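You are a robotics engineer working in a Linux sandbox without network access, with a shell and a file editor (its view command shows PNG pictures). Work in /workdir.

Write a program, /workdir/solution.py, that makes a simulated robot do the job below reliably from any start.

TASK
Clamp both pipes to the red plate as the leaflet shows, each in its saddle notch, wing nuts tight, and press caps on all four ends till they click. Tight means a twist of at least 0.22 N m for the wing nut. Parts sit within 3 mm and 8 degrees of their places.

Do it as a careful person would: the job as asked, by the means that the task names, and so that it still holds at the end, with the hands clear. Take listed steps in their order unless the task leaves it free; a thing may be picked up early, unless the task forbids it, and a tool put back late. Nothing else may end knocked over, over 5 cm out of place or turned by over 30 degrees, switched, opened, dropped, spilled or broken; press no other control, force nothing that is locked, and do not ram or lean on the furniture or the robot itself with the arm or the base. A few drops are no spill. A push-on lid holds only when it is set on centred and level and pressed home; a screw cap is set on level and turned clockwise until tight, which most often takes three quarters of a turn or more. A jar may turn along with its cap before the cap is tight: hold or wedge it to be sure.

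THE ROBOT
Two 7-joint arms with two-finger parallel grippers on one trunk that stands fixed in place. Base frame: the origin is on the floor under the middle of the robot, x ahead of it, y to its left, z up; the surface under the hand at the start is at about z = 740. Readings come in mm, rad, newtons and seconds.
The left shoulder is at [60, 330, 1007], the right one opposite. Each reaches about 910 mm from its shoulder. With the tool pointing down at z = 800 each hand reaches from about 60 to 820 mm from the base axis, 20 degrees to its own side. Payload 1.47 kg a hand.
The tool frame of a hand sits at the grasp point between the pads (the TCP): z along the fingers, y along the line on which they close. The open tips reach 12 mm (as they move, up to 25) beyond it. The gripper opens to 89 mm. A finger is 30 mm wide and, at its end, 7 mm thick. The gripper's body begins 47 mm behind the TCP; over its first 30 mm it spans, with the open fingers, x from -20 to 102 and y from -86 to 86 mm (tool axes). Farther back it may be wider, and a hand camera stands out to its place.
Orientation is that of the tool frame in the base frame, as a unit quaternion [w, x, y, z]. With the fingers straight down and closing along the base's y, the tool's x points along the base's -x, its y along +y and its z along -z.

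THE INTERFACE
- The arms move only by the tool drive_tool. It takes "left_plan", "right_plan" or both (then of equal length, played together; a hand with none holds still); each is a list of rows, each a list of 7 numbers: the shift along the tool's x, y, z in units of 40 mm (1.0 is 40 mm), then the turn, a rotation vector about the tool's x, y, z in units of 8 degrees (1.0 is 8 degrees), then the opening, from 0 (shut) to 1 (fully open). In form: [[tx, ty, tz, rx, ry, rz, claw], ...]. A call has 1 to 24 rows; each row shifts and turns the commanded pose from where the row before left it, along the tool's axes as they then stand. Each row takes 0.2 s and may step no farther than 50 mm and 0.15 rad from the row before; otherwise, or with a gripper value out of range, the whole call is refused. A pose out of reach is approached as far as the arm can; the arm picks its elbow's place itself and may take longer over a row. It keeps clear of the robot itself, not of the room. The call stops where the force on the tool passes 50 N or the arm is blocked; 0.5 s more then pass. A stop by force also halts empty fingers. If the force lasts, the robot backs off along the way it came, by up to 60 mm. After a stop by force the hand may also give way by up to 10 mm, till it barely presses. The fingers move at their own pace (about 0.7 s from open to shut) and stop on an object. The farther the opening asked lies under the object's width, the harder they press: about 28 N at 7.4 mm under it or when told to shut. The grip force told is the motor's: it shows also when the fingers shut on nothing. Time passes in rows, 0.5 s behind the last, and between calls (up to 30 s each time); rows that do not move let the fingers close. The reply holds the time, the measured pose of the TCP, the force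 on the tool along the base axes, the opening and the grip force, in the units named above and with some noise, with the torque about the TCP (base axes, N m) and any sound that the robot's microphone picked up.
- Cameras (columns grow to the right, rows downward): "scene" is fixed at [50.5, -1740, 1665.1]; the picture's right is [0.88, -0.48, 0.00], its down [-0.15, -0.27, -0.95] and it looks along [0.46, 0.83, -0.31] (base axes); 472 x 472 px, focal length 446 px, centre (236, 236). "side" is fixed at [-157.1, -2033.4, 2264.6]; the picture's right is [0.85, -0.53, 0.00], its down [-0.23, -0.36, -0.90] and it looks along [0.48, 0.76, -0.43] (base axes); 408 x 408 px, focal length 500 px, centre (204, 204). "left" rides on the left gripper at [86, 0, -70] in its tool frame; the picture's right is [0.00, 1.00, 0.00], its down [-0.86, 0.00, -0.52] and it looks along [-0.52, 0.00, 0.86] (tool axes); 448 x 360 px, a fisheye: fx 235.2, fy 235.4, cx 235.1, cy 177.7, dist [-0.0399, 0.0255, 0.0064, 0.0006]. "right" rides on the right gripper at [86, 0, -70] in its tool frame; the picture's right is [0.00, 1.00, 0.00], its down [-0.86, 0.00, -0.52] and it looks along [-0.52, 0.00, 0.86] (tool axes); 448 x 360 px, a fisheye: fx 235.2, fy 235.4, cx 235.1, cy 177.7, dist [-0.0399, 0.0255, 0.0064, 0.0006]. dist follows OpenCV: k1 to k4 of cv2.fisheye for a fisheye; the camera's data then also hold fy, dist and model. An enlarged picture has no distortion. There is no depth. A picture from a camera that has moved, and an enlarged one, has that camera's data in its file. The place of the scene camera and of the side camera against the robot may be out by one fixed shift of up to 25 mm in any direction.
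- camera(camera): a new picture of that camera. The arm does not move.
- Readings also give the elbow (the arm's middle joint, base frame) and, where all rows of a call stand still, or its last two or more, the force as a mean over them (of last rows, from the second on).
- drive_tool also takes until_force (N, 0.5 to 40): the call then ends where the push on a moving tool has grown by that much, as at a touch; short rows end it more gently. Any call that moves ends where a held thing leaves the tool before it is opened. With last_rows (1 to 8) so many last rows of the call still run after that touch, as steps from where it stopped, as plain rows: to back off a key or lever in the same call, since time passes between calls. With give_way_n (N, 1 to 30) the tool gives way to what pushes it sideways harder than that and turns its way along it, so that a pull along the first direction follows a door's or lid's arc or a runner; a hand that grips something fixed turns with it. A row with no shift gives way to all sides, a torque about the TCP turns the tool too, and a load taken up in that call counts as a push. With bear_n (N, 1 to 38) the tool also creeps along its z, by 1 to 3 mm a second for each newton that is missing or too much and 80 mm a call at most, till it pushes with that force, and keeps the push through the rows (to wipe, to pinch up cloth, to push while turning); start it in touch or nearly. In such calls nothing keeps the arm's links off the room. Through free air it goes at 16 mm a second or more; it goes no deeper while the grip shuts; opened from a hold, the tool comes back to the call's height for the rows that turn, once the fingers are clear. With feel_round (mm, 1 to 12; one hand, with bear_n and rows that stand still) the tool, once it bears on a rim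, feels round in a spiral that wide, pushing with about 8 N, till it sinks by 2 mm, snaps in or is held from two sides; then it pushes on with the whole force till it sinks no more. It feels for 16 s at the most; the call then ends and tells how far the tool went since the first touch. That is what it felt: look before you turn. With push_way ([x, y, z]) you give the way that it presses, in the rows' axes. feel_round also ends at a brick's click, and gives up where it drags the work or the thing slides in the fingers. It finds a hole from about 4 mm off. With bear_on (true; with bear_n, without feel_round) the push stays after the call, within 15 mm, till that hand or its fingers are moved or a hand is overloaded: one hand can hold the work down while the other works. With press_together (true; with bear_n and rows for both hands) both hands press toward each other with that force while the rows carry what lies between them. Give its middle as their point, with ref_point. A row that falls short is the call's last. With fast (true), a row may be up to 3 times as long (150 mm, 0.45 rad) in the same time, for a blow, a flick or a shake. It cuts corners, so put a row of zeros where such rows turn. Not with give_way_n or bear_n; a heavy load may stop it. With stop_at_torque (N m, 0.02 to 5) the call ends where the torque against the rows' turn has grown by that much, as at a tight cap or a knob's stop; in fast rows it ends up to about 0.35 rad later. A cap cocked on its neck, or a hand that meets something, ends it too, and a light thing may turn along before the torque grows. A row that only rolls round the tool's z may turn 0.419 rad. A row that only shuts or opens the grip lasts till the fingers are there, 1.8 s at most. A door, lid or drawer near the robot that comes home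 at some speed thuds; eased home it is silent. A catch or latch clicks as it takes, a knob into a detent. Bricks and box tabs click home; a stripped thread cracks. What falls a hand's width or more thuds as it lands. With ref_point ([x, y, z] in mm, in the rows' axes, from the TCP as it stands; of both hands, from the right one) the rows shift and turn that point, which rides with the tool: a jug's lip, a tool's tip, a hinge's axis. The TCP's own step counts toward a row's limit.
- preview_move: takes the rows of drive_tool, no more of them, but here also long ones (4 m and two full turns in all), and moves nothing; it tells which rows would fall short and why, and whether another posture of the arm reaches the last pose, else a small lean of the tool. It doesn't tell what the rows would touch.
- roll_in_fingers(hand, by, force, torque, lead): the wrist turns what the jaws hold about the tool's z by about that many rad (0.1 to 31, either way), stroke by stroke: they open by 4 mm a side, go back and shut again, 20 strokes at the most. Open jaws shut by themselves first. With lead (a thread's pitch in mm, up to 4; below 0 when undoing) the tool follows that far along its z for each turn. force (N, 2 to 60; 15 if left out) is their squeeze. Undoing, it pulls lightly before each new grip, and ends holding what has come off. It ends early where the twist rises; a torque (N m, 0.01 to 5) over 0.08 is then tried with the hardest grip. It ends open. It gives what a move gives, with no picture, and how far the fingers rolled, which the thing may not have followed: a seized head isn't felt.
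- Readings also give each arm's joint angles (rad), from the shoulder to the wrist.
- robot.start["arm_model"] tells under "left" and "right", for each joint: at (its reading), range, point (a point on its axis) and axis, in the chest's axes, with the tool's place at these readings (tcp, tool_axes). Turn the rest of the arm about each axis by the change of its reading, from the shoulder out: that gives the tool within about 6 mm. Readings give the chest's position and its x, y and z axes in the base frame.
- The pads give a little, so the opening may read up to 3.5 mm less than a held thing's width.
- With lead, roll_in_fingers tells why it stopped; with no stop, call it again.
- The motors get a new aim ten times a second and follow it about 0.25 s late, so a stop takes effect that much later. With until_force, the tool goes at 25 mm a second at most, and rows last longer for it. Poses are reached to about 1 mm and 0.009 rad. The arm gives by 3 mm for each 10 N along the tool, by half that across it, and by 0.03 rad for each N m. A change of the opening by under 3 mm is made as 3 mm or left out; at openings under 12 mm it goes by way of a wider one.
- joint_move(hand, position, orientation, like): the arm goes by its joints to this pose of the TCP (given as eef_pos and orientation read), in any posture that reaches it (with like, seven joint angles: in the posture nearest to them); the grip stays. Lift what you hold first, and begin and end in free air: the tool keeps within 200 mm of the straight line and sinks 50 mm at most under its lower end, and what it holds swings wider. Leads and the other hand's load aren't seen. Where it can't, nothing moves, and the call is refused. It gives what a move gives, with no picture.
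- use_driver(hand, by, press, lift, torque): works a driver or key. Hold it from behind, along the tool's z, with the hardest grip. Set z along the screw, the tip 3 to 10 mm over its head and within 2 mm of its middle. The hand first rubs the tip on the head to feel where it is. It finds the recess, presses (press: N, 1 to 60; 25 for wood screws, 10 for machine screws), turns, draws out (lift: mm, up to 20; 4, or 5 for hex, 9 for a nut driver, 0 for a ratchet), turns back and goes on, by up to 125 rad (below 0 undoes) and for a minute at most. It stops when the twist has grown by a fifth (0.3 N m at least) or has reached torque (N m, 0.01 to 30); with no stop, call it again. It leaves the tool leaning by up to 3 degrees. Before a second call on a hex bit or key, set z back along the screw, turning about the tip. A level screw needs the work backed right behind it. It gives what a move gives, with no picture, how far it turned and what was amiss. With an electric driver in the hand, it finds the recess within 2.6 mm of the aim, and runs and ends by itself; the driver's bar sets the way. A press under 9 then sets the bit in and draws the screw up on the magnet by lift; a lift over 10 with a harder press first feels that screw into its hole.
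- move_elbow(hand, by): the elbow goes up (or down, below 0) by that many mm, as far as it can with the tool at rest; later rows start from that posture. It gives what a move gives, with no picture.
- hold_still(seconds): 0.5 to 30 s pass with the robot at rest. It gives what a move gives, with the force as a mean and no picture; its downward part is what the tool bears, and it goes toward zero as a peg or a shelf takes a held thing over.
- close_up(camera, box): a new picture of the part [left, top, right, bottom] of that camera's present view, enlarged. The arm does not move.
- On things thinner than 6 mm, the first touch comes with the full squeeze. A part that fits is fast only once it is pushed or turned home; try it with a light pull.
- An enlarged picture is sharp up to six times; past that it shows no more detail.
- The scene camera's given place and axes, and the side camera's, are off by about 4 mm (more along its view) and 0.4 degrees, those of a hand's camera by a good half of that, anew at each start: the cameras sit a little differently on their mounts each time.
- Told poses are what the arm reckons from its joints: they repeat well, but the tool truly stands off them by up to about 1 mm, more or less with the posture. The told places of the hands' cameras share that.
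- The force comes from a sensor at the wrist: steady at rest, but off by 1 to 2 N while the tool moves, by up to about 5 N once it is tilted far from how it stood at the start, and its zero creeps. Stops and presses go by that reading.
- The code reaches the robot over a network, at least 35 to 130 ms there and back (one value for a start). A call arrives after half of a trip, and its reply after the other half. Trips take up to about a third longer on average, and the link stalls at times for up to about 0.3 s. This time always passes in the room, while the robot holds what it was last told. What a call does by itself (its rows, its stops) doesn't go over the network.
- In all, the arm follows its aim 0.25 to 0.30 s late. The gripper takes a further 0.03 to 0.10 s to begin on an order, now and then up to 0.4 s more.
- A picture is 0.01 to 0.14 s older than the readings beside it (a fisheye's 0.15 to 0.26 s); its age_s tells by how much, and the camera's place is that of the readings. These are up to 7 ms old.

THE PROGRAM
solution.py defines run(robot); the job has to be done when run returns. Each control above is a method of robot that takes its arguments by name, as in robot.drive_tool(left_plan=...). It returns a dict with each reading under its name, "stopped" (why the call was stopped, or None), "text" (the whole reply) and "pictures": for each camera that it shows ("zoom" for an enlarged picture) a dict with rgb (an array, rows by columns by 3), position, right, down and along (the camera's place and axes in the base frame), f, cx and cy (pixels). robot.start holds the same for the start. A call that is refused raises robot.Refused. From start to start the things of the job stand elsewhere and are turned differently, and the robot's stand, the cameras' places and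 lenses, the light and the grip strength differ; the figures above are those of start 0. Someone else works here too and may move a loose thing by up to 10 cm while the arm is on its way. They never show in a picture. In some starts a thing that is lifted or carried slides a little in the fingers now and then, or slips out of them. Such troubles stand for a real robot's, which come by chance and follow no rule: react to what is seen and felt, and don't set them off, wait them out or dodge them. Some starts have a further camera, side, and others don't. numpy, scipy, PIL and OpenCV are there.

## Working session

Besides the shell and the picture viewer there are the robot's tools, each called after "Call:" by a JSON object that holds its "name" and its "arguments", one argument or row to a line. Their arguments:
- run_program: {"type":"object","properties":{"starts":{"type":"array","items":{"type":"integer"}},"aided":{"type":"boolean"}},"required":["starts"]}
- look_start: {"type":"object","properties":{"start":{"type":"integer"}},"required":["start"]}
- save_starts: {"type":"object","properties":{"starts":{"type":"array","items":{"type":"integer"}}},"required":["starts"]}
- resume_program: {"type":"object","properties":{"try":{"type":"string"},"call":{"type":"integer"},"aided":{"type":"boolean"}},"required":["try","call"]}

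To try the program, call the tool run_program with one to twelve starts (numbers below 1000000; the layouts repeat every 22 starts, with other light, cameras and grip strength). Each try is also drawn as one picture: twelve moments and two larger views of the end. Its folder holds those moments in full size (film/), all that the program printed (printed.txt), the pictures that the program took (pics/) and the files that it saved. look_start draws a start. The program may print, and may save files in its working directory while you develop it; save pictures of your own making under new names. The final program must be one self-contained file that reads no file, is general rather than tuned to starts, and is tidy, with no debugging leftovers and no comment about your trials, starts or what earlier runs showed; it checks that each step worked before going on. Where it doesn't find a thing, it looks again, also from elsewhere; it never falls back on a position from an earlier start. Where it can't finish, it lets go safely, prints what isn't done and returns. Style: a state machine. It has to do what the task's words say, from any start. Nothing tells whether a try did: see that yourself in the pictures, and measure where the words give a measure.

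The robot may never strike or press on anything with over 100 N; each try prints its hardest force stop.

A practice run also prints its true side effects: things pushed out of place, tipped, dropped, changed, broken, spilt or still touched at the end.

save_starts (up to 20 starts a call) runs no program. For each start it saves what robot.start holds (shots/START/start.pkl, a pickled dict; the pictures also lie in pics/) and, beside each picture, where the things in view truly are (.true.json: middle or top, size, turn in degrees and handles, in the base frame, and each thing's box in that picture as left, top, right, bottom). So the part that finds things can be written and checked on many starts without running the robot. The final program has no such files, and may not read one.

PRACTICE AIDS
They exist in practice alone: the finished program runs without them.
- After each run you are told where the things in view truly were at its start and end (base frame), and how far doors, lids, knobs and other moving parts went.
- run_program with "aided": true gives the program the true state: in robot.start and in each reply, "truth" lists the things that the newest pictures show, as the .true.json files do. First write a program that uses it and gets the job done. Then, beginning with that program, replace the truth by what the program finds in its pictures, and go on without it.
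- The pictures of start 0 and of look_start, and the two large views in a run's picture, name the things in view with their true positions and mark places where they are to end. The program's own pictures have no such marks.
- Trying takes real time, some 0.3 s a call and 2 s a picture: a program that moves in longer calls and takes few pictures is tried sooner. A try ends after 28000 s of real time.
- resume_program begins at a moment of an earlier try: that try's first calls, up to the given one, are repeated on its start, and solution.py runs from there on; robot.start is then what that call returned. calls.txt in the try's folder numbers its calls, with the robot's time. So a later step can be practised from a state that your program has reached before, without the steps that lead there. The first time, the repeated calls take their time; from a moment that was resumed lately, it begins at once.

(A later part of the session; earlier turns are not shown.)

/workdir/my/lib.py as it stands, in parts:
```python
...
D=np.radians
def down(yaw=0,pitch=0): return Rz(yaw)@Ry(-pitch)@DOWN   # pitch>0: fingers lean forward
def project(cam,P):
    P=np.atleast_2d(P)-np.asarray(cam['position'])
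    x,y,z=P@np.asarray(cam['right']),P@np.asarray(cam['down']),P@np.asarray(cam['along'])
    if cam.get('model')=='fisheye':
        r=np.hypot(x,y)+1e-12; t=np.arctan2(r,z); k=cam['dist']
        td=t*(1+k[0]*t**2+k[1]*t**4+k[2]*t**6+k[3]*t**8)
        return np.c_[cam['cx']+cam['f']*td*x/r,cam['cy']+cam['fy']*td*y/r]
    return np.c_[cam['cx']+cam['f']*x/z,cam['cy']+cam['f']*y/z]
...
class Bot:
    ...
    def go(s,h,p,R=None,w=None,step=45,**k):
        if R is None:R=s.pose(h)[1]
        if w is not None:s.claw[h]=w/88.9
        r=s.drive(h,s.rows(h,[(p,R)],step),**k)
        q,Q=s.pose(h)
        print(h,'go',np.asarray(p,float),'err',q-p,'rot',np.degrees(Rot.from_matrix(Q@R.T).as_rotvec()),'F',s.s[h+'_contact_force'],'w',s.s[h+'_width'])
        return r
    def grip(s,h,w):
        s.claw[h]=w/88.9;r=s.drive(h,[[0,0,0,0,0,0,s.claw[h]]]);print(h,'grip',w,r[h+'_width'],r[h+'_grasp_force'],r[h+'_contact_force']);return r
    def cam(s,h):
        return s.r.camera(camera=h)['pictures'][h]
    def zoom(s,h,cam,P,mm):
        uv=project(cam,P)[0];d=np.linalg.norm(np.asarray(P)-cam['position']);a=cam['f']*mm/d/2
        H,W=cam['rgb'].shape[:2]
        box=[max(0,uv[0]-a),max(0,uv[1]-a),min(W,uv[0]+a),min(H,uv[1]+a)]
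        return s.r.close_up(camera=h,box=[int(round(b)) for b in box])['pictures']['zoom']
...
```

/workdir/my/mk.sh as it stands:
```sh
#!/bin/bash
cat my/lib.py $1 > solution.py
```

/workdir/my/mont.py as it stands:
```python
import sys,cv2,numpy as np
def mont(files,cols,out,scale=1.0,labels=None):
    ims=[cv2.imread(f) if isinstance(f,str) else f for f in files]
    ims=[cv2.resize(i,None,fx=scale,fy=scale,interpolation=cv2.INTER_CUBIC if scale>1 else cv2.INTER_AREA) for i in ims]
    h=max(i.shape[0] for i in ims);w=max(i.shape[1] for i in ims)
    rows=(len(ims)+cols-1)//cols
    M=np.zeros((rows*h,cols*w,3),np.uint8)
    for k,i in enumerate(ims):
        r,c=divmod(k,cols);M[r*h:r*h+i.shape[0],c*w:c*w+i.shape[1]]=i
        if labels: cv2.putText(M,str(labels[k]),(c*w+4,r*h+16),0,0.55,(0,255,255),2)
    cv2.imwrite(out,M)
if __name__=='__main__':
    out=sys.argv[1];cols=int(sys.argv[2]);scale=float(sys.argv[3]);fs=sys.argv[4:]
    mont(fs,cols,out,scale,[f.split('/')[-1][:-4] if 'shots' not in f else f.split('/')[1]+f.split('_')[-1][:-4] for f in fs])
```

View /workdir/my/a.png

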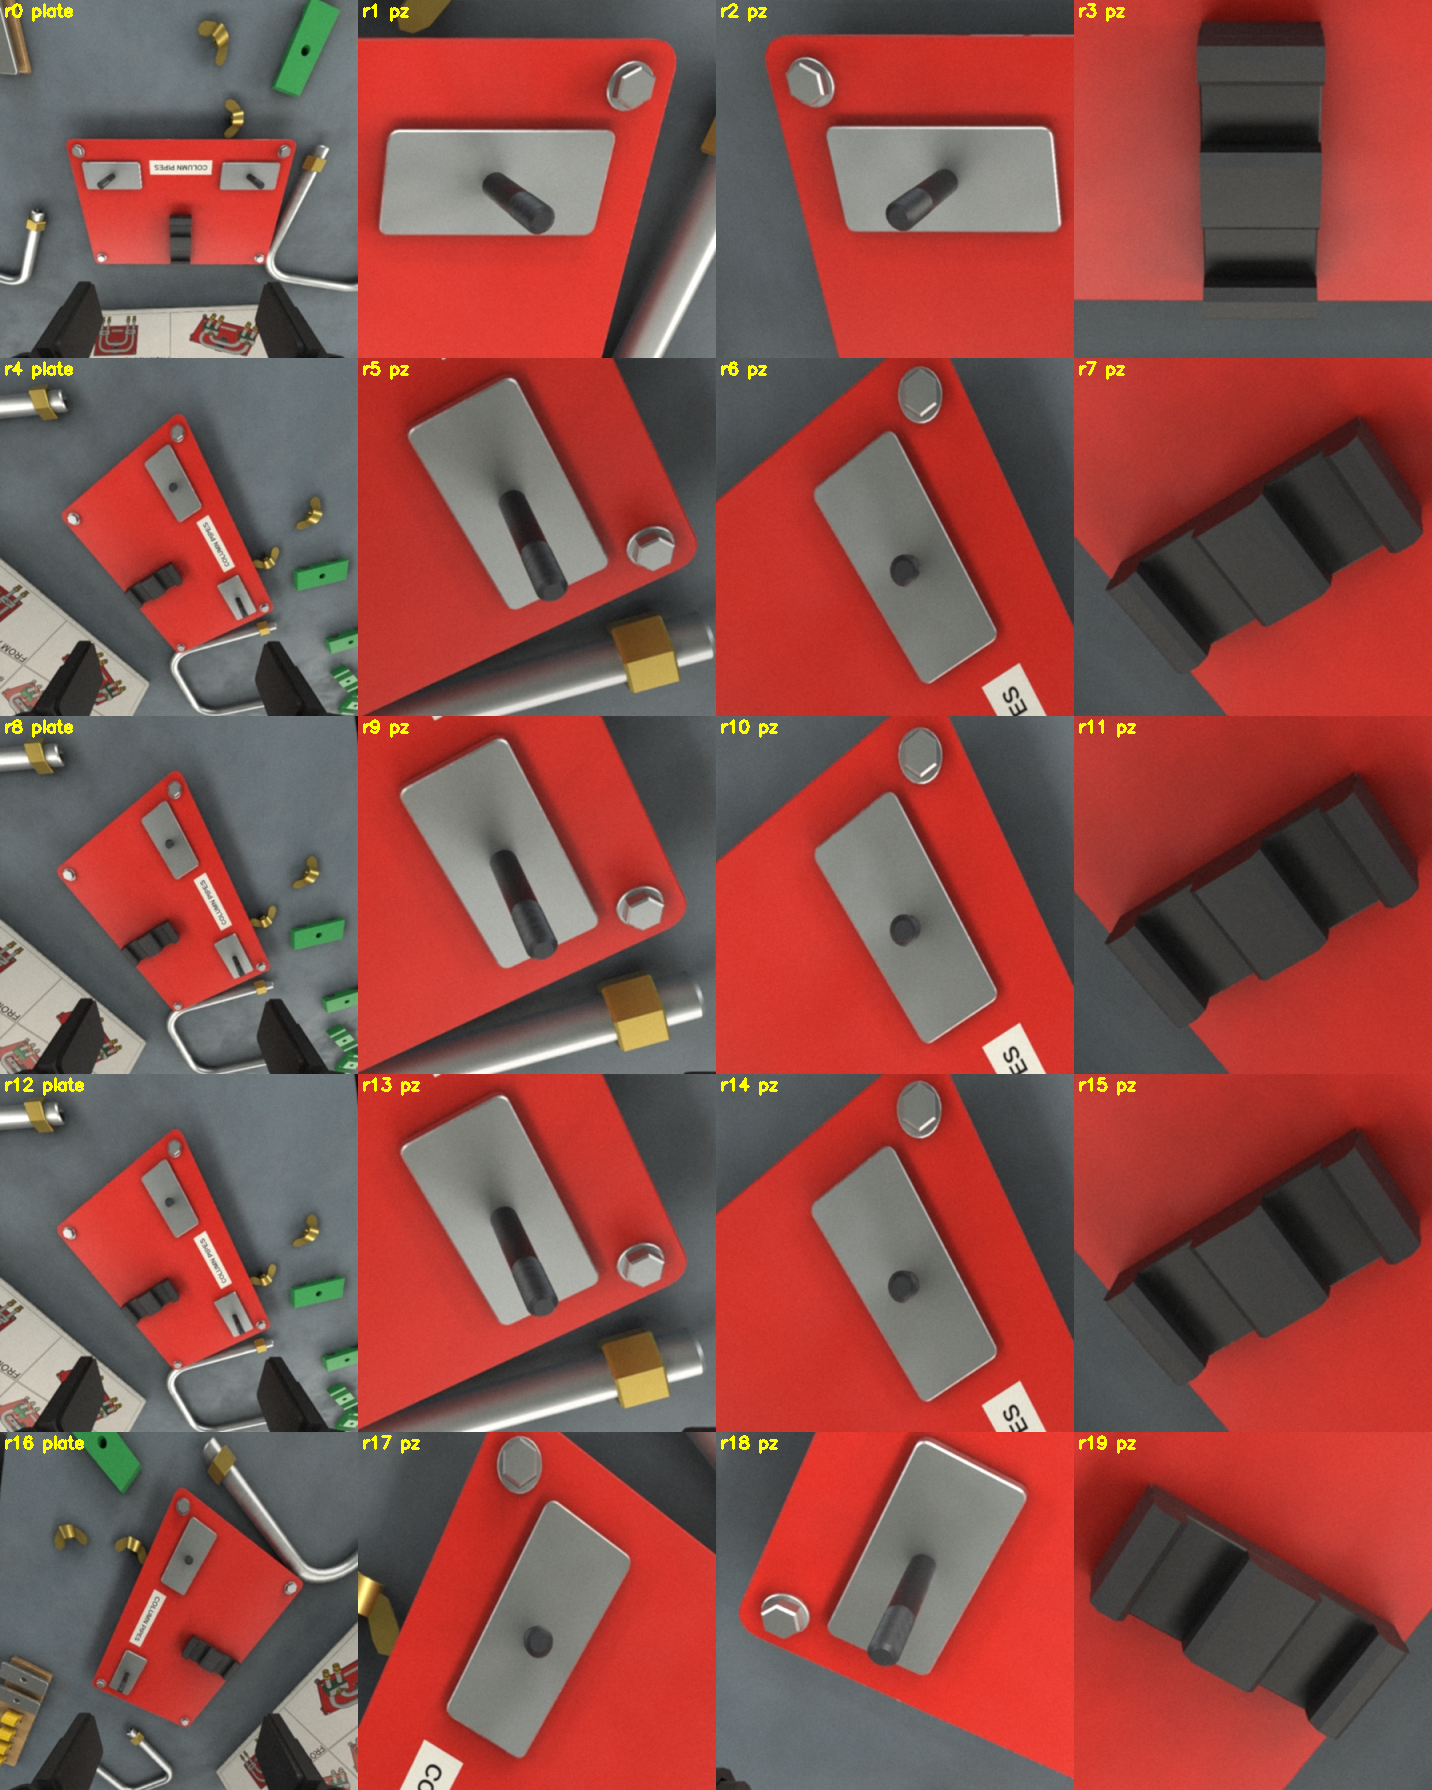

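View /workdir/my/b.png

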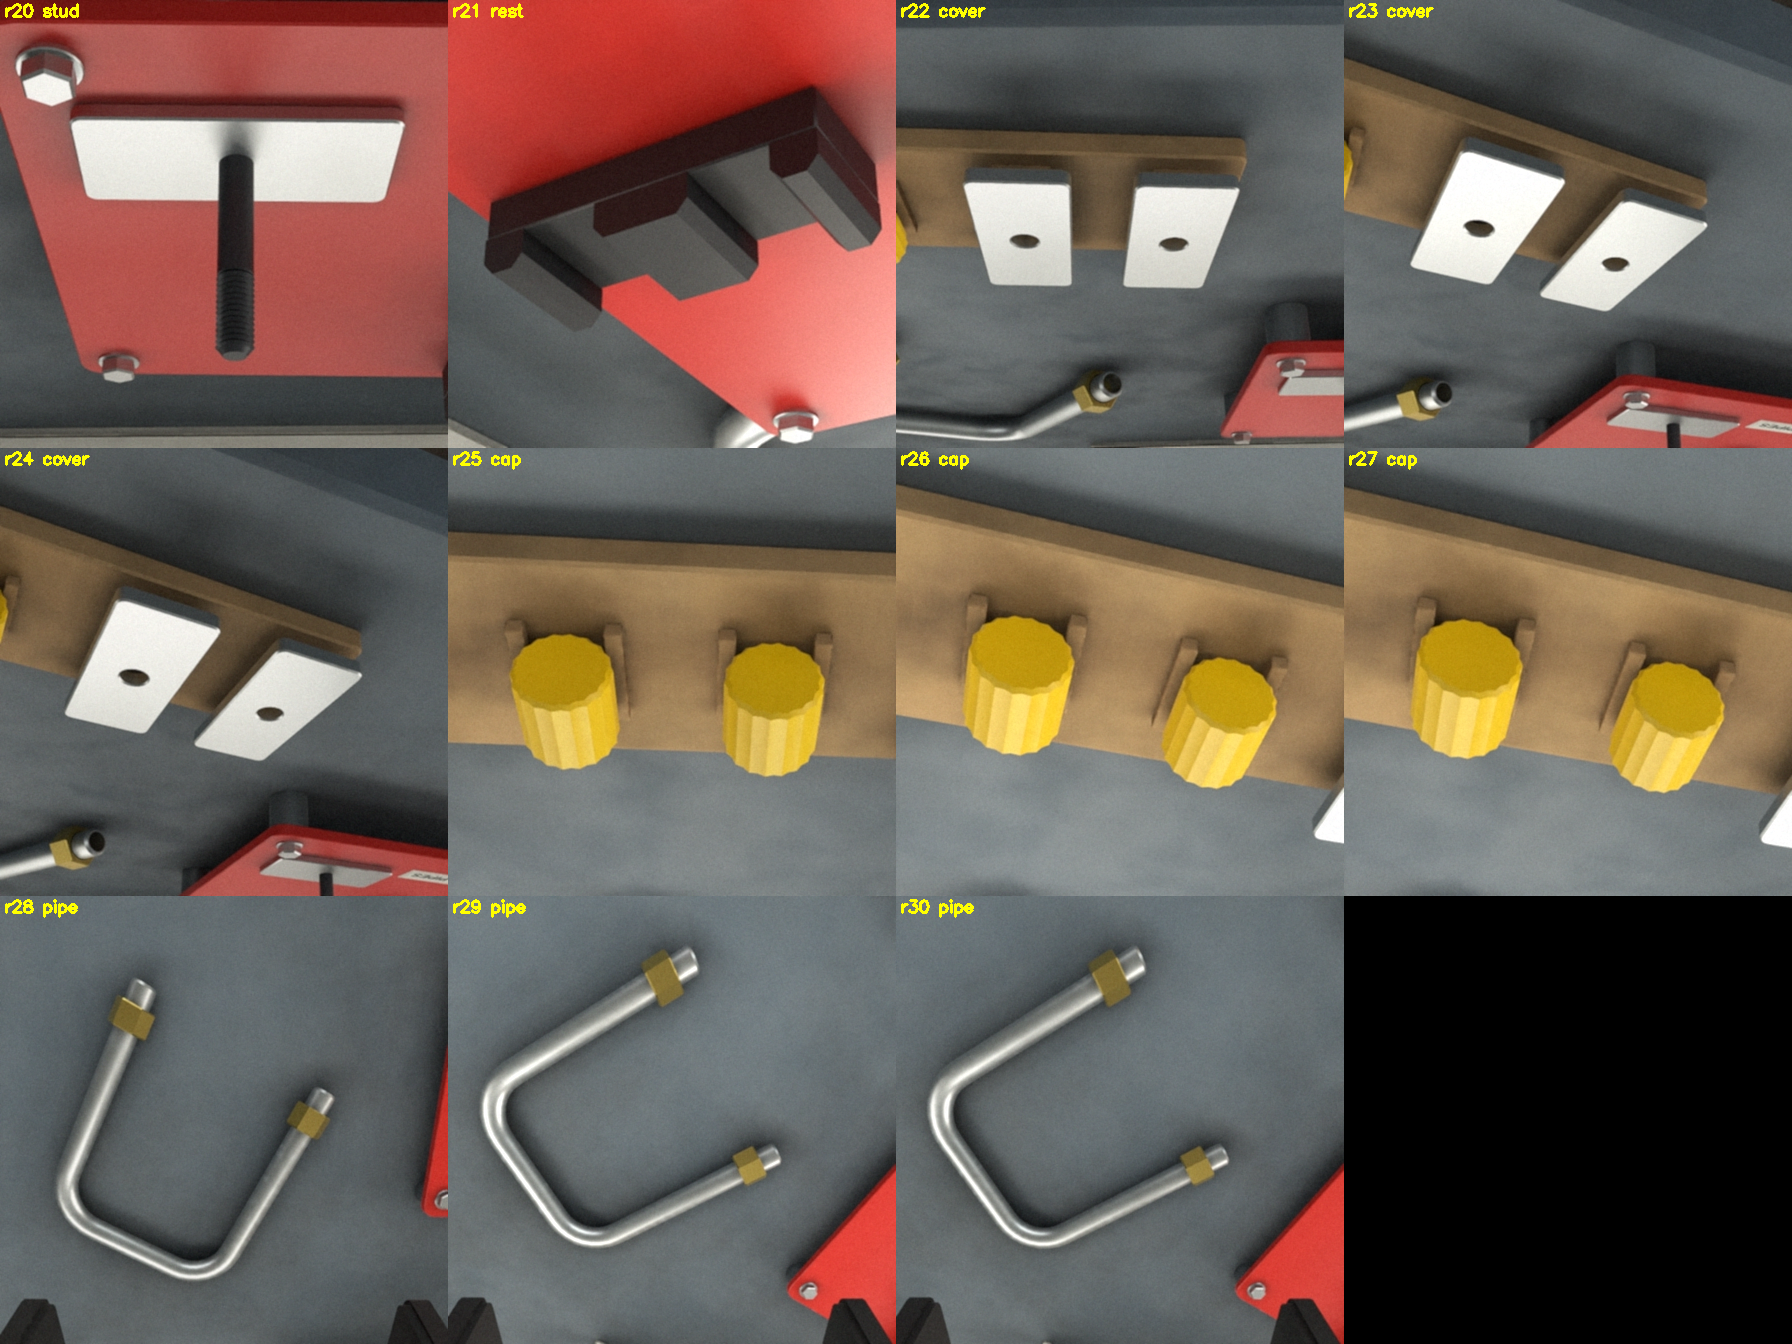

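View /workdir/my/c.png

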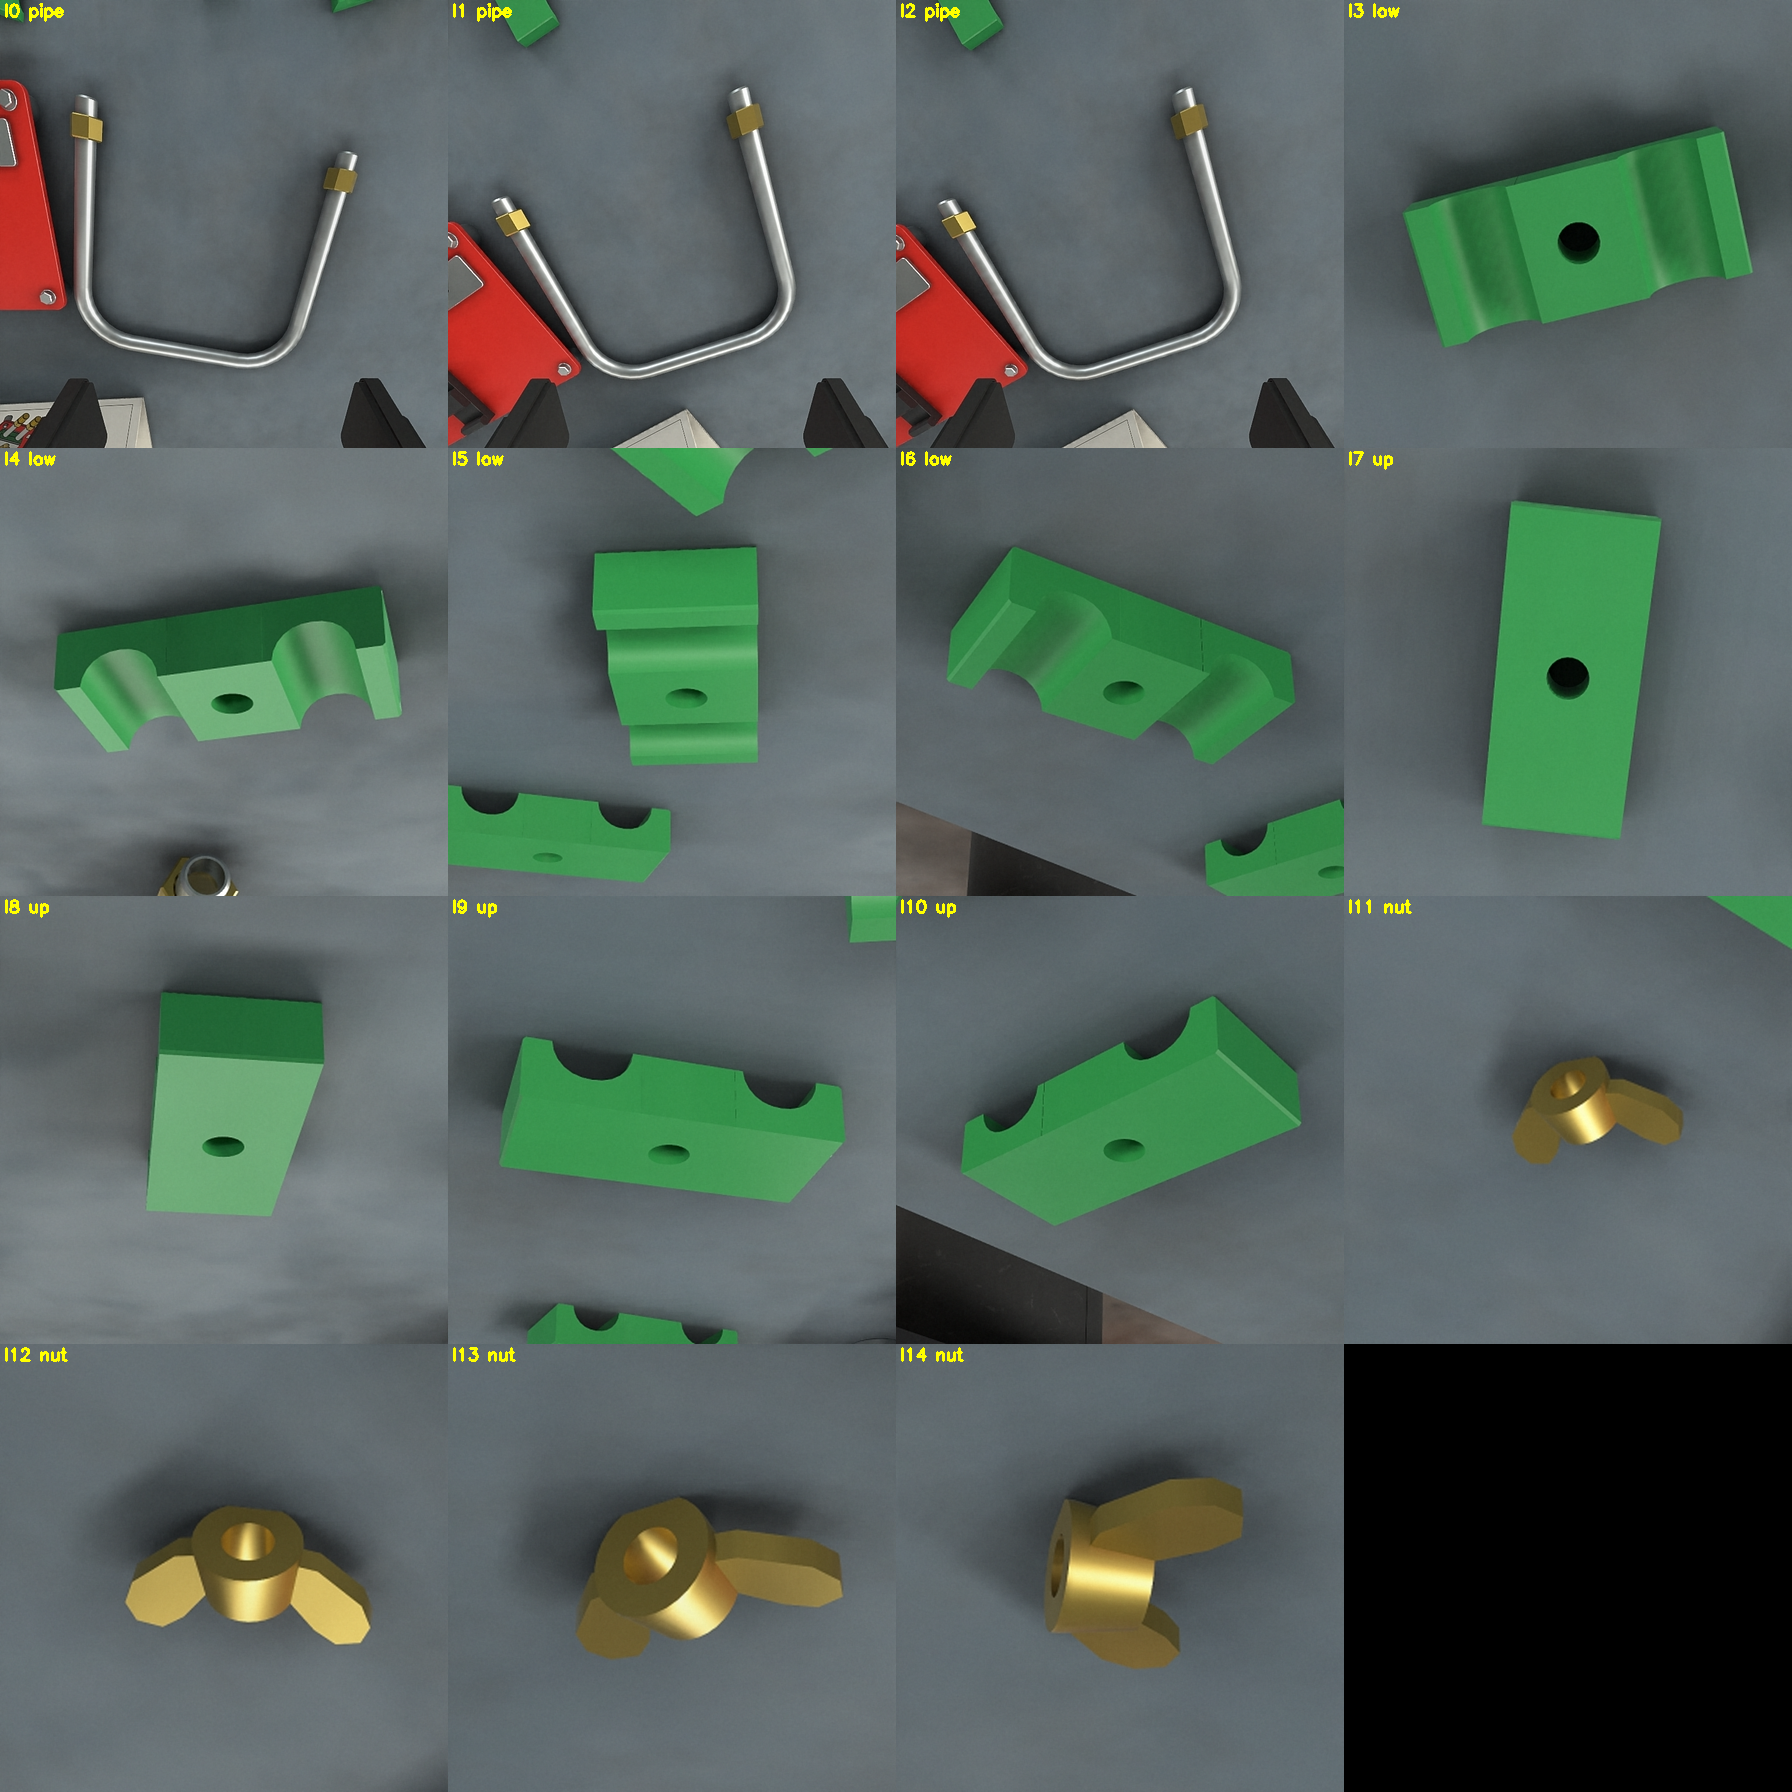

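```bash
cd /workdir; cat > my/e3.py <<'E'
def run(robot):
    b=Bot(robot)
    out=[]
    def shot(name,h,P,R,dist,mm,up=0.2):
        c=np.array([86,0,-70.]);a=np.arctan2(0.52,0.86)-up;d=np.array([-np.sin(a),0,np.cos(a)])
        b.go(h,np.asarray(P)-R@(c+d*dist),R); b.s=robot.hold_still(seconds=0.5)
        c=b.cam(h); z=b.zoom(h,c,P,mm); out.append((name,h,z,c,{k:v for k,v in b.s.items() if k not in('pictures','text')}))
    def fing(h):
        for w in (88.9,60,30,0):
            b.grip(h,w); b.s=robot.hold_still(seconds=0.5)
            for box in (([110,170,360,330],) if w>50 else ([175,190,295,310],)):
                z=robot.close_up(camera=h,box=box)['pictures']['zoom']; out.append(('fing',h,z,None,{k:v for k,v in b.s.items() if k not in('pictures','text')}))
        b.grip(h,88.9)
    for h,sg,o in (('right',-1,'left'),('left',1,'right')):
        b.go(o,[400,-sg*400,1090],down(0))
        for yaw,pi in ((-40,0),(0,30),(0,0),(60,-15),(90,20),(120,0),(180,-15),(180,0),(240,0),(180,0),(90,0),(0,0)):
            shot('plate',h,[600,0,765],down(D(sg*yaw),D(pi)),290,330)
            print(b.s[h+'_joint angles'],b.s[h+'_elbow'],[v for k,v in b.s.items() if 'allow' in k])
        b.go(h,[560,-40*sg,880],down(0,D(-10)));fing(h)
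        # small moves and a touch
        b.go(h,[450,-sg*50,860],down(0));b.grip(h,0)
        for i in range(3): b.go(h,[450,-60,800],down(0))
        for i in range(3): b.go(h,[450.5+i*0.5,-60,800],down(0))
        b.go(h,[450,-60,770],down(0))
        r=b.go(h,[450,-60,745],down(0),step=2,until_force=4);print(r['text'])
        r=robot.hold_still(seconds=1);print(r['text']);b.s=r
        b.go(h,[450,-60,900],down(0),w=88.9)
    pickle.dump(out,open('cal.pkl','wb'))
E
my/mk.sh my/e3.py
```

```text
(no output)
```

Call:
{"name": "run_program", "arguments": {
  "starts": [0]
}}

```text
start 0: the program ran to its end; ended at 137 s after 150 calls; force stops 0; side effects: none; picture: runs/006_start0/film.png
truly, at the start (base frame, mm): 
truly, at the end (base frame, mm): 
.  ] F [0.2, -0.1, 0.4] w 0.0
left go [450.5 -60.  800. ] err [-0.5  0.1 -0.7] rot [ 0.34  0.   -0.11] F [0.3, -0.1, -0.2] w 0.0
left go [451. -60. 800.] err [ 0.  -0.4  0. ] rot [-0.34 -0.23 -0.11] F [0.0, -0.1, 0.0] w 0.0
left go [451.5 -60.  800. ] err [ 0.   0.1 -0.3] rot [-0.11  0.34 -0.11] F [0.3, -0.2, -0.2] w 0.0
left go [450. -60. 770.] err [0.4 0.5 0.8] rot [0.34 0.11 0.34] F [0.0, 0.2, -0.4] w 0.0
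STOP stopped in row 6 (left hand): the force on the tool changed by as much as was asked; the commanded pose now lies on the row's line, as far along as the tool got
left go [450. -60. 745.] err [ 0.6  0.7 19.5] rot [0.34 0.   0.34] F [0.5, 0.2, 0.5] w 0.0
t: 133.8
left_eef_pos: [450.6, -59.3, 764.5]
left_orientation: [0.0, -0.003, 1.0, 0.003]
left_contact_force: [0.5, 0.2, 0.5]
left_ft_torque: [0.02, 0.07, 0.0]
left_width: 0.0
left_grasp_force: 23.1
left_joint angles: [2.89, -1.412, -1.676, 1.792, -1.436, 1.44, -1.611]
left_elbow: [353.8, 352.0, 1047.9]
right_eef_pos: [398.9, -399.7, 1089.0]
right_orientation: [-0.002, 0.002, 1.0, 0.001]
right_contact_force: [-0.1, 0.0, -0.1]
right_ft_torque: [0.0, 0.0, -0.01]
right_width: 88.9
right_grasp_force: 0.1
right_joint angles: [0.538, -0.543, -0.545, 2.107, -0.269, 1.517, -3.063]
right_elbow: [-23.1, -411.0, 1281.0]
left joints allow a turn about the tool's z of: [1.396, -4.712]
chest position: [0.0, 0.0, 1006.8]
chest axes: [[1.0, 0.0, 0.0], [0.0, 1.0, 0.0], [0.0, 0.0, 1.0]]
stopped in row 6 (left hand): the force on the tool changed by as much as was asked; the commanded pose now lies on the row's line, as far along as the tool got
t: 135.3
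left_eef_pos: [450.6, -59.4, 764.6]
left_orientation: [0.0, -0.003, 1.0, 0.003]
left_contact_force: [0.5, -0.1, 0.1]
left_mean force: [0.46, -0.03, 0.16]
left_ft_torque: [0.03, 0.05, -0.01]
left_width: 0.0
left_grasp_force: 23.0
left_joint angles: [2.89, -1.412, -1.676, 1.792, -1.436, 1.44, -1.611]
left_elbow: [353.8, 352.0, 1047.9]
right_eef_pos: [398.9, -399.7, 1089.0]
right_orientation: [-0.002, 0.002, 1.0, 0.001]
right_contact_force: [0.0, 0.2, 0.0]
right_mean force: [-0.04, 0.14, -0.08]
right_ft_torque: [-0.03, 0.01, -0.01]
right_width: 88.9
right_grasp_force: 0.1
right_joint angles: [0.538, -0.543, -0.545, 2.107, -0.269, 1.517, -3.063]
right_elbow: [-23.1, -411.0, 1281.0]
chest position: [0.0, 0.0, 1006.8]
chest axes: [[1.0, 0.0, 0.0], [0.0, 1.0, 0.0], [0.0, 0.0, 1.0]]
left go [450. -60. 900.] err [-1.6  0.8 -0.2] rot [-0.11 -0.34 -0.34] F [0.2, 0.0, -0.1] w 88.9
```

```bash
cd /workdir; cat runs/006_start0/printed.txt | cut -c1-200
```

```text
left go [ 400.  400. 1090.] err [-0.4  0.   0.1] rot [-0.23  0.    0.  ] F [0.0, -0.2, 0.0] w 88.9
right go [590.99  -7.56 968.03] err [ 0.71  0.16 -0.53] rot [-0.07 -0.15 -0.01] F [0.0, 0.3, -0.2] w 88.9
[0.052, 0.646, 0.742, 1.299, -0.431, 1.356, -3.06] [265.0, -284.1, 1218.0] []
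right go [488.3    0.   934.95] err [-0.   -0.1   0.45] rot [ 0.03 -0.02 -0.11] F [0.0, 0.2, 0.2] w 88.9
[0.068, 0.082, 0.681, 2.194, -0.735, 0.607, -1.85] [121.9, -293.0, 1296.1] []
right go [588.24   0.   968.03] err [-0.74  0.4  -0.03] rot [-0.11  0.46  0.23] F [0.0, 0.5, 0.4] w 88.9
[0.119, 0.637, 0.663, 1.274, -0.382, 1.361, -2.377] [262.0, -273.2, 1218.1] []
right go [620.59 -35.67 964.15] err [-0.19 -0.03 -0.25] rot [-0.12 -0.3  -0.35] F [0.2, 0.3, 0.2] w 88.9
[0.045, 0.665, 0.539, 1.222, -0.068, 1.333, -1.588] [274.9, -293.1, 1210.1] []
right go [600.    80.49 951.76] err [  3.2  -30.89   2.94] rot [8.76 2.28 7.35] F [0.0, -0.1, -0.1] w 88.9
[0.648, 1.033, 0.077, 0.487, -0.215, 1.747, -1.037] [280.0, -159.1, 1111.8] []
right go [605.88  10.18 968.03] err [ 0.22  0.12 -0.83] rot [ 0.16 -0.04 -0.25] F [-0.1, 0.2, -0.1] w 88.9
[0.522, 0.634, 0.056, 1.154, -0.033, 1.353, -0.471] [246.0, -220.2, 1212.0] []
right go [558.81  -0.   964.15] err [-0.11  0.   -0.05] rot [-0.24 -0.06  0.08] F [-0.1, -0.1, 0.2] w 88.9
[0.742, 0.281, -0.122, 1.761, -0.157, 0.894, 0.71] [161.0, -245.9, 1273.9] []
right go [611.76   0.   968.03] err [-0.36 -1.1  -0.53] rot [0.11 0.23 0.23] F [0.1, 0.2, 0.0] w 88.9
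[0.592, 0.632, -0.086, 1.157, 0.054, 1.356, 0.508] [241.1, -214.0, 1213.0] []
right go [605.88 -10.18 968.03] err [ 0.22  0.48 -0.33] rot [ 0.02  0.26 -0.16] F [-0.1, 0.1, 0.1] w 88.9
[0.728, 0.609, -0.302, 1.216, 0.176, 1.344, 1.489] [226.1, -203.0, 1219.1] []
right go [611.76   0.   968.03] err [ 0.14 -0.    0.47] rot [-0.11 -0.   -0.  ] F [-0.1, 0.0, 0.2] w 88.9
[0.611, 0.637, -0.113, 1.147, 0.068, 1.36, 0.508] [240.8, -211.1, 1211.1] []
right go [600.    11.76 968.03] err [-0.3  -0.26  0.57] rot [ 0.24 -0.41  0.16] F [-0.2, 0.3, 0.4] w 88.9
[0.459, 0.613, 0.164, 1.194, -0.098, 1.335, -0.958] [245.1, -228.9, 1217.1] []
right go [588.24   0.   968.03] err [-0.14 -0.3  -0.03] rot [-0.11 -0.11  0.  ] F [0.0, 0.0, -0.2] w 88.9
[0.284, 0.569, 0.396, 1.297, -0.218, 1.318, -2.459] [245.2, -255.0, 1228.1] []
right go [560.  40. 880.] err [-0.7  0.6  0.1] rot [0.14 0.21 0.33] F [0.0, 0.2, 0.5] w 88.9
right grip 88.9 88.9 0.0 [-0.1, 0.2, 0.2]
right grip 60 59.8 0.1 [-0.1, 0.2, 0.2]
right grip 30 30.1 0.1 [-0.1, 0.1, 0.0]
right grip 0 0.0 22.2 [0.0, 0.3, 0.0]
right grip 88.9 88.9 0.0 [-0.1, 0.1, 0.1]
right go [450.  50. 860.] err [-0.2  0.2 -0.2] rot [-0.11 -0.11 -0.11] F [0.0, 0.1, 0.2] w 88.9
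right grip 0 0.0 19.1 [-0.1, 0.0, 0.1]
right go [450. -60. 800.] err [-0.1  0.7  0. ] rot [ 0.    0.   -0.11] F [-0.4, 0.0, 0.0] w 0.0
right go [450. -60. 800.] err [ 0.8 -0.2 -0.2] rot [-0.23  0.   -0.11] F [0.0, -0.1, 0.0] w 0.0
right go [450. -60. 800.] err [ 0.   0.  -0.2] rot [-0.23  0.    0.34] F [0.0, 0.0, 0.0] w 0.0
right go [450.5 -60.  800. ] err [-0.5 -0.2 -0.2] rot [ 0.34 -0.23 -0.11] F [-0.1, 0.0, -0.1] w 0.0
right go [451. -60. 800.] err [-0.1 -0.1  0.9] rot [ 0.11  0.46 -0.11] F [-0.1, 0.1, 0.0] w 0.0
right go [451.5 -60.  800. ] err [-0.1  0.5 -0.3] rot [-0.23  0.   -0.11] F [-0.2, 0.2, 0.2] w 0.0
right go [450. -60. 770.] err [-0.1  0.1  0. ] rot [ 0.34 -0.23  0.34] F [-0.1, 0.1, 0.1] w 0.0
STOP stopped in row 5 (right hand): the force on the tool changed by as much as was asked; the commanded pose now lies on the row's line, as far along as the tool got
right go [450. -60. 745.] err [ 0.6 -0.7 20. ] rot [ 0.34 -0.23  0.34] F [0.0, -0.1, 0.2] w 0.0
t: 64.0
left_eef_pos: [399.6, 399.9, 1090.0]
left_orientation: [0.0, 0.0, 1.0, 0.0]
left_contact_force: [0.1, 0.0, -0.3]
left_ft_torque: [0.0, 0.01, -0.01]
left_width: 88.9
left_grasp_force: 0.0
left_joint angles: [0.906, -0.702, -0.75, 2.086, -0.457, 1.604, -2.871]
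left_elbow: [-9.9, 478.0, 1256.0]
right_eef_pos: [450.6, -60.7, 765.0]
right_orientation: [0.002, -0.003, 1.0, 0.003]
right_contact_force: [0.0, -0.1, 0.2]
right_ft_torque: [0.01, -0.01, -0.01]
right_width: 0.0
right_grasp_force: 18.9
right_joint angles: [0.197, 0.391, 0.396, 2.225, -0.274, 0.564, -2.349]
right_elbow: [208.9, -279.1, 1259.1]
right joints allow a turn about the tool's z of: [6.283, -1.222]
chest position: [0.0, 0.0, 1006.8]
chest axes: [[1.0, 0.0, 0.0], [0.0, 1.0, 0.0], [0.0, 0.0, 1.0]]
stopped in row 5 (right hand): the force on the tool changed by as much as was asked; the commanded pose now lies on the row's line, as far along as the tool got
t: 65.5
left_eef_pos: [399.6, 399.9, 1090.0]
left_orientation: [0.0, 0.0, 1.0, 0.0]
left_contact_force: [0.0, 0.0, -0.3]
left_mean force: [0.13, -0.06, -0.24]
left_ft_torque: [0.0, 0.0, -0.01]
left_width: 88.9
left_grasp_force: 0.1
left_joint angles: [0.906, -0.702, -0.75, 2.086, -0.457, 1.604, -2.871]
left_elbow: [-9.9, 478.0, 1256.0]
right_eef_pos: [450.4, -60.8, 765.0]
right_orientation: [0.002, -0.003, 1.0, 0.003]
right_contact_force: [-0.2, 0.0, 0.2]
right_mean force: [-0.14, 0.0, 0.19]
right_ft_torque: [-0.01, -0.02, 0.0]
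right_width: 0.0
right_grasp_force: 18.4
right_joint angles: [0.197, 0.391, 0.396, 2.227, -0.274, 0.564, -2.347]
right_elbow: [208.9, -278.9, 1260.0]
chest position: [0.0, 0.0, 1006.8]
chest axes: [[1.0, 0.0, 0.0], [0.0, 1.0, 0.0], [0.0, 0.0, 1.0]]
right go [450. -60. 900.] err [-0.3  0.8  0.3] rot [-0.34  0.    0.11] F [-0.2, 0.0, -0.2] w 88.9
right go [ 400. -400. 1090.] err [-1.1  1.  -0.9] rot [ 0.23  0.23 -0.11] F [-0.3, 0.5, -0.1] w 88.9
left go [590.99   7.56 968.03] err [0.61 0.14 0.47] rot [0.04 0.11 0.12] F [0.3, 0.0, -0.3] w 88.9
[2.976, -0.899, -1.888, 1.26, -0.838, 1.529, -2.873] [304.0, 320.0, 1176.9] []
left go [488.3    0.   934.95] err [0.1  0.5  0.25] rot [-0.11 -0.02 -0.03] F [0.1, -0.1, 0.0] w 88.9
[2.56, -0.351, -1.723, 2.155, -1.068, 0.817, -1.653] [179.0, 345.9, 1279.0] []
left go [588.24   0.   968.03] err [-0.74  0.   -0.73] rot [-0.11 -0.11 -0.23] F [0.1, 0.1, -0.3] w 88.9
[3.009, -0.85, -1.965, 1.267, -0.773, 1.491, -2.192] [298.0, 313.1, 1185.2] []
left go [620.59  35.67 964.15] err [ 0.51 -0.17  0.05] rot [0.07 0.44 0.11] F [0.0, -0.1, 0.0] w 88.9
[2.929, -0.885, -2.056, 1.175, -0.496, 1.433, -1.377] [307.0, 336.2, 1173.0] []
left go [600.   -80.49 951.76] err [13.7  77.89  8.74] rot [-22.65   6.09 -18.98] F [-0.4, -0.2, 0.1] w 88.9
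[3.058, -1.168, -1.614, 1.018, -1.133, 1.742, -0.946] [333.9, 300.0, 1119.9] []
left go [605.88 -10.18 968.03] err [-0.18 -0.02  0.77] rot [-0.06 -0.1  -0.  ] F [0.0, -0.2, 0.1] w 88.9
[3.06, -1.124, -1.634, 1.077, -1.148, 1.726, -0.037] [329.2, 300.1, 1130.0] []
left go [558.81   0.   964.15] err [ 0.49  0.3  -0.35] rot [-0.26  0.18  0.2 ] F [0.1, -0.5, -0.2] w 88.9
[2.731, -0.944, -1.592, 1.672, -1.194, 1.408, 1.262] [299.0, 376.9, 1178.0] []
left go [611.76  -0.   968.03] err [-0.26 -0.5  -0.73] rot [ 0.11  0.23 -0.11] F [0.1, 0.0, -0.2] w 88.9
[3.051, -1.066, -1.733, 1.077, -1.052, 1.679, 0.972] [324.1, 302.0, 1141.0] []
left go [605.88  10.18 968.03] err [ 0.62  0.22 -0.33] rot [0.04 0.16 0.  ] F [0.2, 0.0, -0.1] w 88.9
[3.0, -0.983, -1.82, 1.166, -0.937, 1.602, 2.005] [316.0, 315.1, 1159.1] []
left go [611.76  -0.   968.03] err [-0.36 -0.6  -0.23] rot [ 0.    0.   -0.11] F [0.0, -0.2, 0.0] w 88.9
[3.046, -1.059, -1.742, 1.087, -1.04, 1.667, 0.974] [323.9, 304.1, 1143.1] []
left go [600.   -11.76 968.03] err [ 0.1   0.46 -0.13] rot [-0.08  0.08  0.  ] F [0.2, 0.0, 0.0] w 88.9
[3.04, -1.124, -1.62, 1.11, -1.147, 1.723, -0.536] [329.0, 303.9, 1131.1] []
left go [588.24   0.   968.03] err [-0.24  0.2  -0.13] rot [-0.11 -0.34 -0.23] F [0.3, 0.2, 0.1] w 88.9
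[2.958, -1.189, -1.484, 1.227, -1.239, 1.77, -2.051] [335.2, 328.1, 1120.9] []
left go [560. -40. 880.] err [ 4.5  6.2 11.3] rot [ 0.14 -1.51  0.33] F [0.1, 0.0, 0.1] w 88.9
left grip 88.9 88.9 0.2 [0.3, -0.1, -0.1]
left grip 60 59.8 0.0 [0.3, -0.1, 0.1]
left grip 30 30.1 0.1 [0.4, 0.0, 0.1]
left grip 0 0.0 22.6 [0.4, -0.1, 0.0]
left grip 88.9 88.9 0.0 [0.4, -0.1, 0.0]
left go [450. -50. 860.] err [0.6 0.8 0.7] rot [-0.11  0.23 -0.11] F [0.0, -0.2, -0.2] w 88.9
left grip 0 0.0 22.9 [0.3, -0.1, -0.4]
left go [450. -60. 800.] err [-0.1 -0.3  0. ] rot [-0.11  0.34 -0.23] F [-0.2, 0.1, -0.5] w 0.0
left go [450. -60. 800.] err [ 0.5  0.4 -0.3] rot [0.34 0.   0.34] F [0.1, 0.1, -0.1] w 0.0
left go [450. -60. 800.] err [ 0.2 -0.1  0.9] rot [-0.34 -0.23  0.  ] F [0.2, -0.1, 0.4] w 0.0
left go [450.5 -60.  800. ] err [-0.5  0.1 -0.7] rot [ 0.34  0.   -0.11] F [0.3, -0.1, -0.2] w 0.0
left go [451. -60. 800.] err [ 0.  -0.4  0. ] rot [-0.34 -0.23 -0.11] F [0.0, -0.1, 0.0] w 0.0
left go [451.5 -60.  800. ] err [ 0.   0.1 -0.3] rot [-0.11  0.34 -0.11] F [0.3, -0.2, -0.2] w 0.0
left go [450. -60. 770.] err [0.4 0.5 0.8] rot [0.34 0.11 0.34] F [0.0, 0.2, -0.4] w 0.0
STOP stopped in row 6 (left hand): the force on the tool changed by as much as was asked; the commanded pose now lies on the row's line, as far along as the tool got
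left go [450. -60. 745.] err [ 0.6  0.7 19.5] rot [0.34 0.   0.34] F [0.5, 0.2, 0.5] w 0.0
t: 133.8
left_eef_pos: [450.6, -59.3, 764.5]
left_orientation: [0.0, -0.003, 1.0, 0.003]
left_contact_force: [0.5, 0.2, 0.5]
left_ft_torque: [0.02, 0.07, 0.0]
left_width: 0.0
left_grasp_force: 23.1
left_joint angles: [2.89, -1.412, -1.676, 1.792, -1.436, 1.44, -1.611]
left_elbow: [353.8, 352.0, 1047.9]
right_eef_pos: [398.9, -399.7, 1089.0]
right_orientation: [-0.002, 0.002, 1.0, 0.001]
right_contact_force: [-0.1, 0.0, -0.1]
right_ft_torque: [0.0, 0.0, -0.01]
right_width: 88.9
right_grasp_force: 0.1
right_joint angles: [0.538, -0.543, -0.545, 2.107, -0.269, 1.517, -3.063]
right_elbow: [-23.1, -411.0, 1281.0]
left joints allow a turn about the tool's z of: [1.396, -4.712]
chest position: [0.0, 0.0, 1006.8]
chest axes: [[1.0, 0.0, 0.0], [0.0, 1.0, 0.0], [0.0, 0.0, 1.0]]
stopped in row 6 (left hand): the force on the tool changed by as much as was asked; the commanded pose now lies on the row's line, as far along as the tool got
t: 135.3
left_eef_pos: [450.6, -59.4, 764.6]
left_orientation: [0.0, -0.003, 1.0, 0.003]
left_contact_force: [0.5, -0.1, 0.1]
left_mean force: [0.46, -0.03, 0.16]
left_ft_torque: [0.03, 0.05, -0.01]
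left_width: 0.0
left_grasp_force: 23.0
left_joint angles: [2.89, -1.412, -1.676, 1.792, -1.436, 1.44, -1.611]
left_elbow: [353.8, 352.0, 1047.9]
right_eef_pos: [398.9, -399.7, 1089.0]
right_orientation: [-0.002, 0.002, 1.0, 0.001]
right_contact_force: [0.0, 0.2, 0.0]
right_mean force: [-0.04, 0.14, -0.08]
right_ft_torque: [-0.03, 0.01, -0.01]
right_width: 88.9
right_grasp_force: 0.1
right_joint angles: [0.538, -0.543, -0.545, 2.107, -0.269, 1.517, -3.063]
right_elbow: [-23.1, -411.0, 1281.0]
chest position: [0.0, 0.0, 1006.8]
chest axes: [[1.0, 0.0, 0.0], [0.0, 1.0, 0.0], [0.0, 0.0, 1.0]]
left go [450. -60. 900.] err [-1.6  0.8 -0.2] rot [-0.11 -0.34 -0.34] F [0.2, 0.0, -0.1] w 88.9
```

```bash
cd /workdir; python3 - <<'E'
import sys,pickle;sys.path.insert(0,'my')
from lib import *
from mont import mont
v=pickle.load(open('runs/006_start0/cal.pkl','rb'))
f=[x for x in v if x[0]=='fing']
mont([x[2]['rgb'][:,:,::-1].copy() for x in f],4,'my/a.png',1,[f"{x[1]} {x[4][x[1]+'_width']} f{x[2]['f']}" for x in f])
def ortho(cam,z,x0,x1,y0,y1,s):
    X,Y=np.meshgrid(np.arange(x0,x1,s),np.arange(y0,y1,s),indexing='ij')
    uv=project(cam,np.c_[X.ravel(),Y.ravel(),np.full(X.size,z)]).astype(np.float32).reshape(*X.shape,2)
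    return cv2.remap(cam['rgb'],uv[...,0],uv[...,1],cv2.INTER_CUBIC)[:,:,::-1].copy()
p=[x for x in v if x[0]=='plate']
ims=[ortho(p[i][2],764,500,720,-150,150,0.5) for i in (2,7,4,14,19,20)]
for im in ims:
    for k in range(0,600,100): cv2.line(im,(k,0),(k,439),(0,255,255),1)
    for k in range(0,440,100): cv2.line(im,(0,k),(599,k),(0,255,255),1)
mont(ims,3,'my/b.png')
for x in v[:14]:
    s=x[4];h=x[1];q=s[h+'_orientation'];R=Rot.from_quat(q[1:]+q[:1]).as_matrix();c=x[2]
    print(R.T@(c['position']-s[h+'_eef_pos']),np.round(R.T@c['along'],4).tolist(),np.round(R.T@c['right'],4).tolist(),c['f'],c['cx'],c['cy'])
E
```

```text
[ 85.23   0.21 -70.12] [-0.5168, -0.0008, 0.8561] [0.0014, 1.0, 0.0019] 262.9 224.0 314.0
[ 86.02   0.49 -69.67] [-0.5185, 0.0005, 0.8551] [0.0021, 1.0, 0.0007] 262.9 226.2 314.3
[ 85.72   0.59 -69.69] [-0.5189, 0.0004, 0.8548] [-0.0003, 1.0, -0.0006] 262.9 224.0 313.2
[ 86.01   0.29 -69.93] [-0.5173, 0.0009, 0.8558] [0.0016, 1.0, -0.0001] 262.9 226.2 314.3
[ 86.07   0.24 -70.09] [-0.5169, 0.0011, 0.856] [-0.0004, 1.0, -0.0016] 256.3 231.8 308.7
[ 86.11  -0.47 -69.76] [-0.5167, 0.0026, 0.8563] [0.0006, 1.0001, -0.0026] 262.9 224.0 312.5
[ 85.26  -0.48 -70.16] [-0.5154, 0.0001, 0.8569] [0.0004, 1.0, -0.0] 262.9 224.0 313.2
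[ 85.56  -0.7  -69.77] [-0.5159, 0.001, 0.8566] [0.0007, 1.0, -0.0008] 262.9 224.0 314.0
[ 85.33  -0.26 -70.21] [-0.5152, -0.002, 0.8571] [-0.0008, 1.0, 0.0018] 262.9 221.8 314.2
[ 85.7  -0.5 -70. ] [-0.5157, 0.001, 0.8568] [0.0014, 1.0, -0.0003] 262.9 224.0 313.2
[ 86.2    0.14 -69.74] [-0.5188, 0.001, 0.8548] [0.0008, 1.0, -0.0007] 264.2 227.4 313.9
[ 85.76   0.42 -69.87] [-0.5176, 0.0012, 0.8555] [0.0017, 1.0, -0.0003] 262.9 224.0 314.0
[ 85.65   0.63 -69.92] [-0.5189, -0.0009, 0.8548] [0.0007, 1.0, 0.0017] 311.0 224.0 93.2
[ 85.65   0.63 -69.92] [-0.5189, -0.001, 0.8548] [0.0007, 1.0, 0.0017] 311.0 224.0 93.2
```

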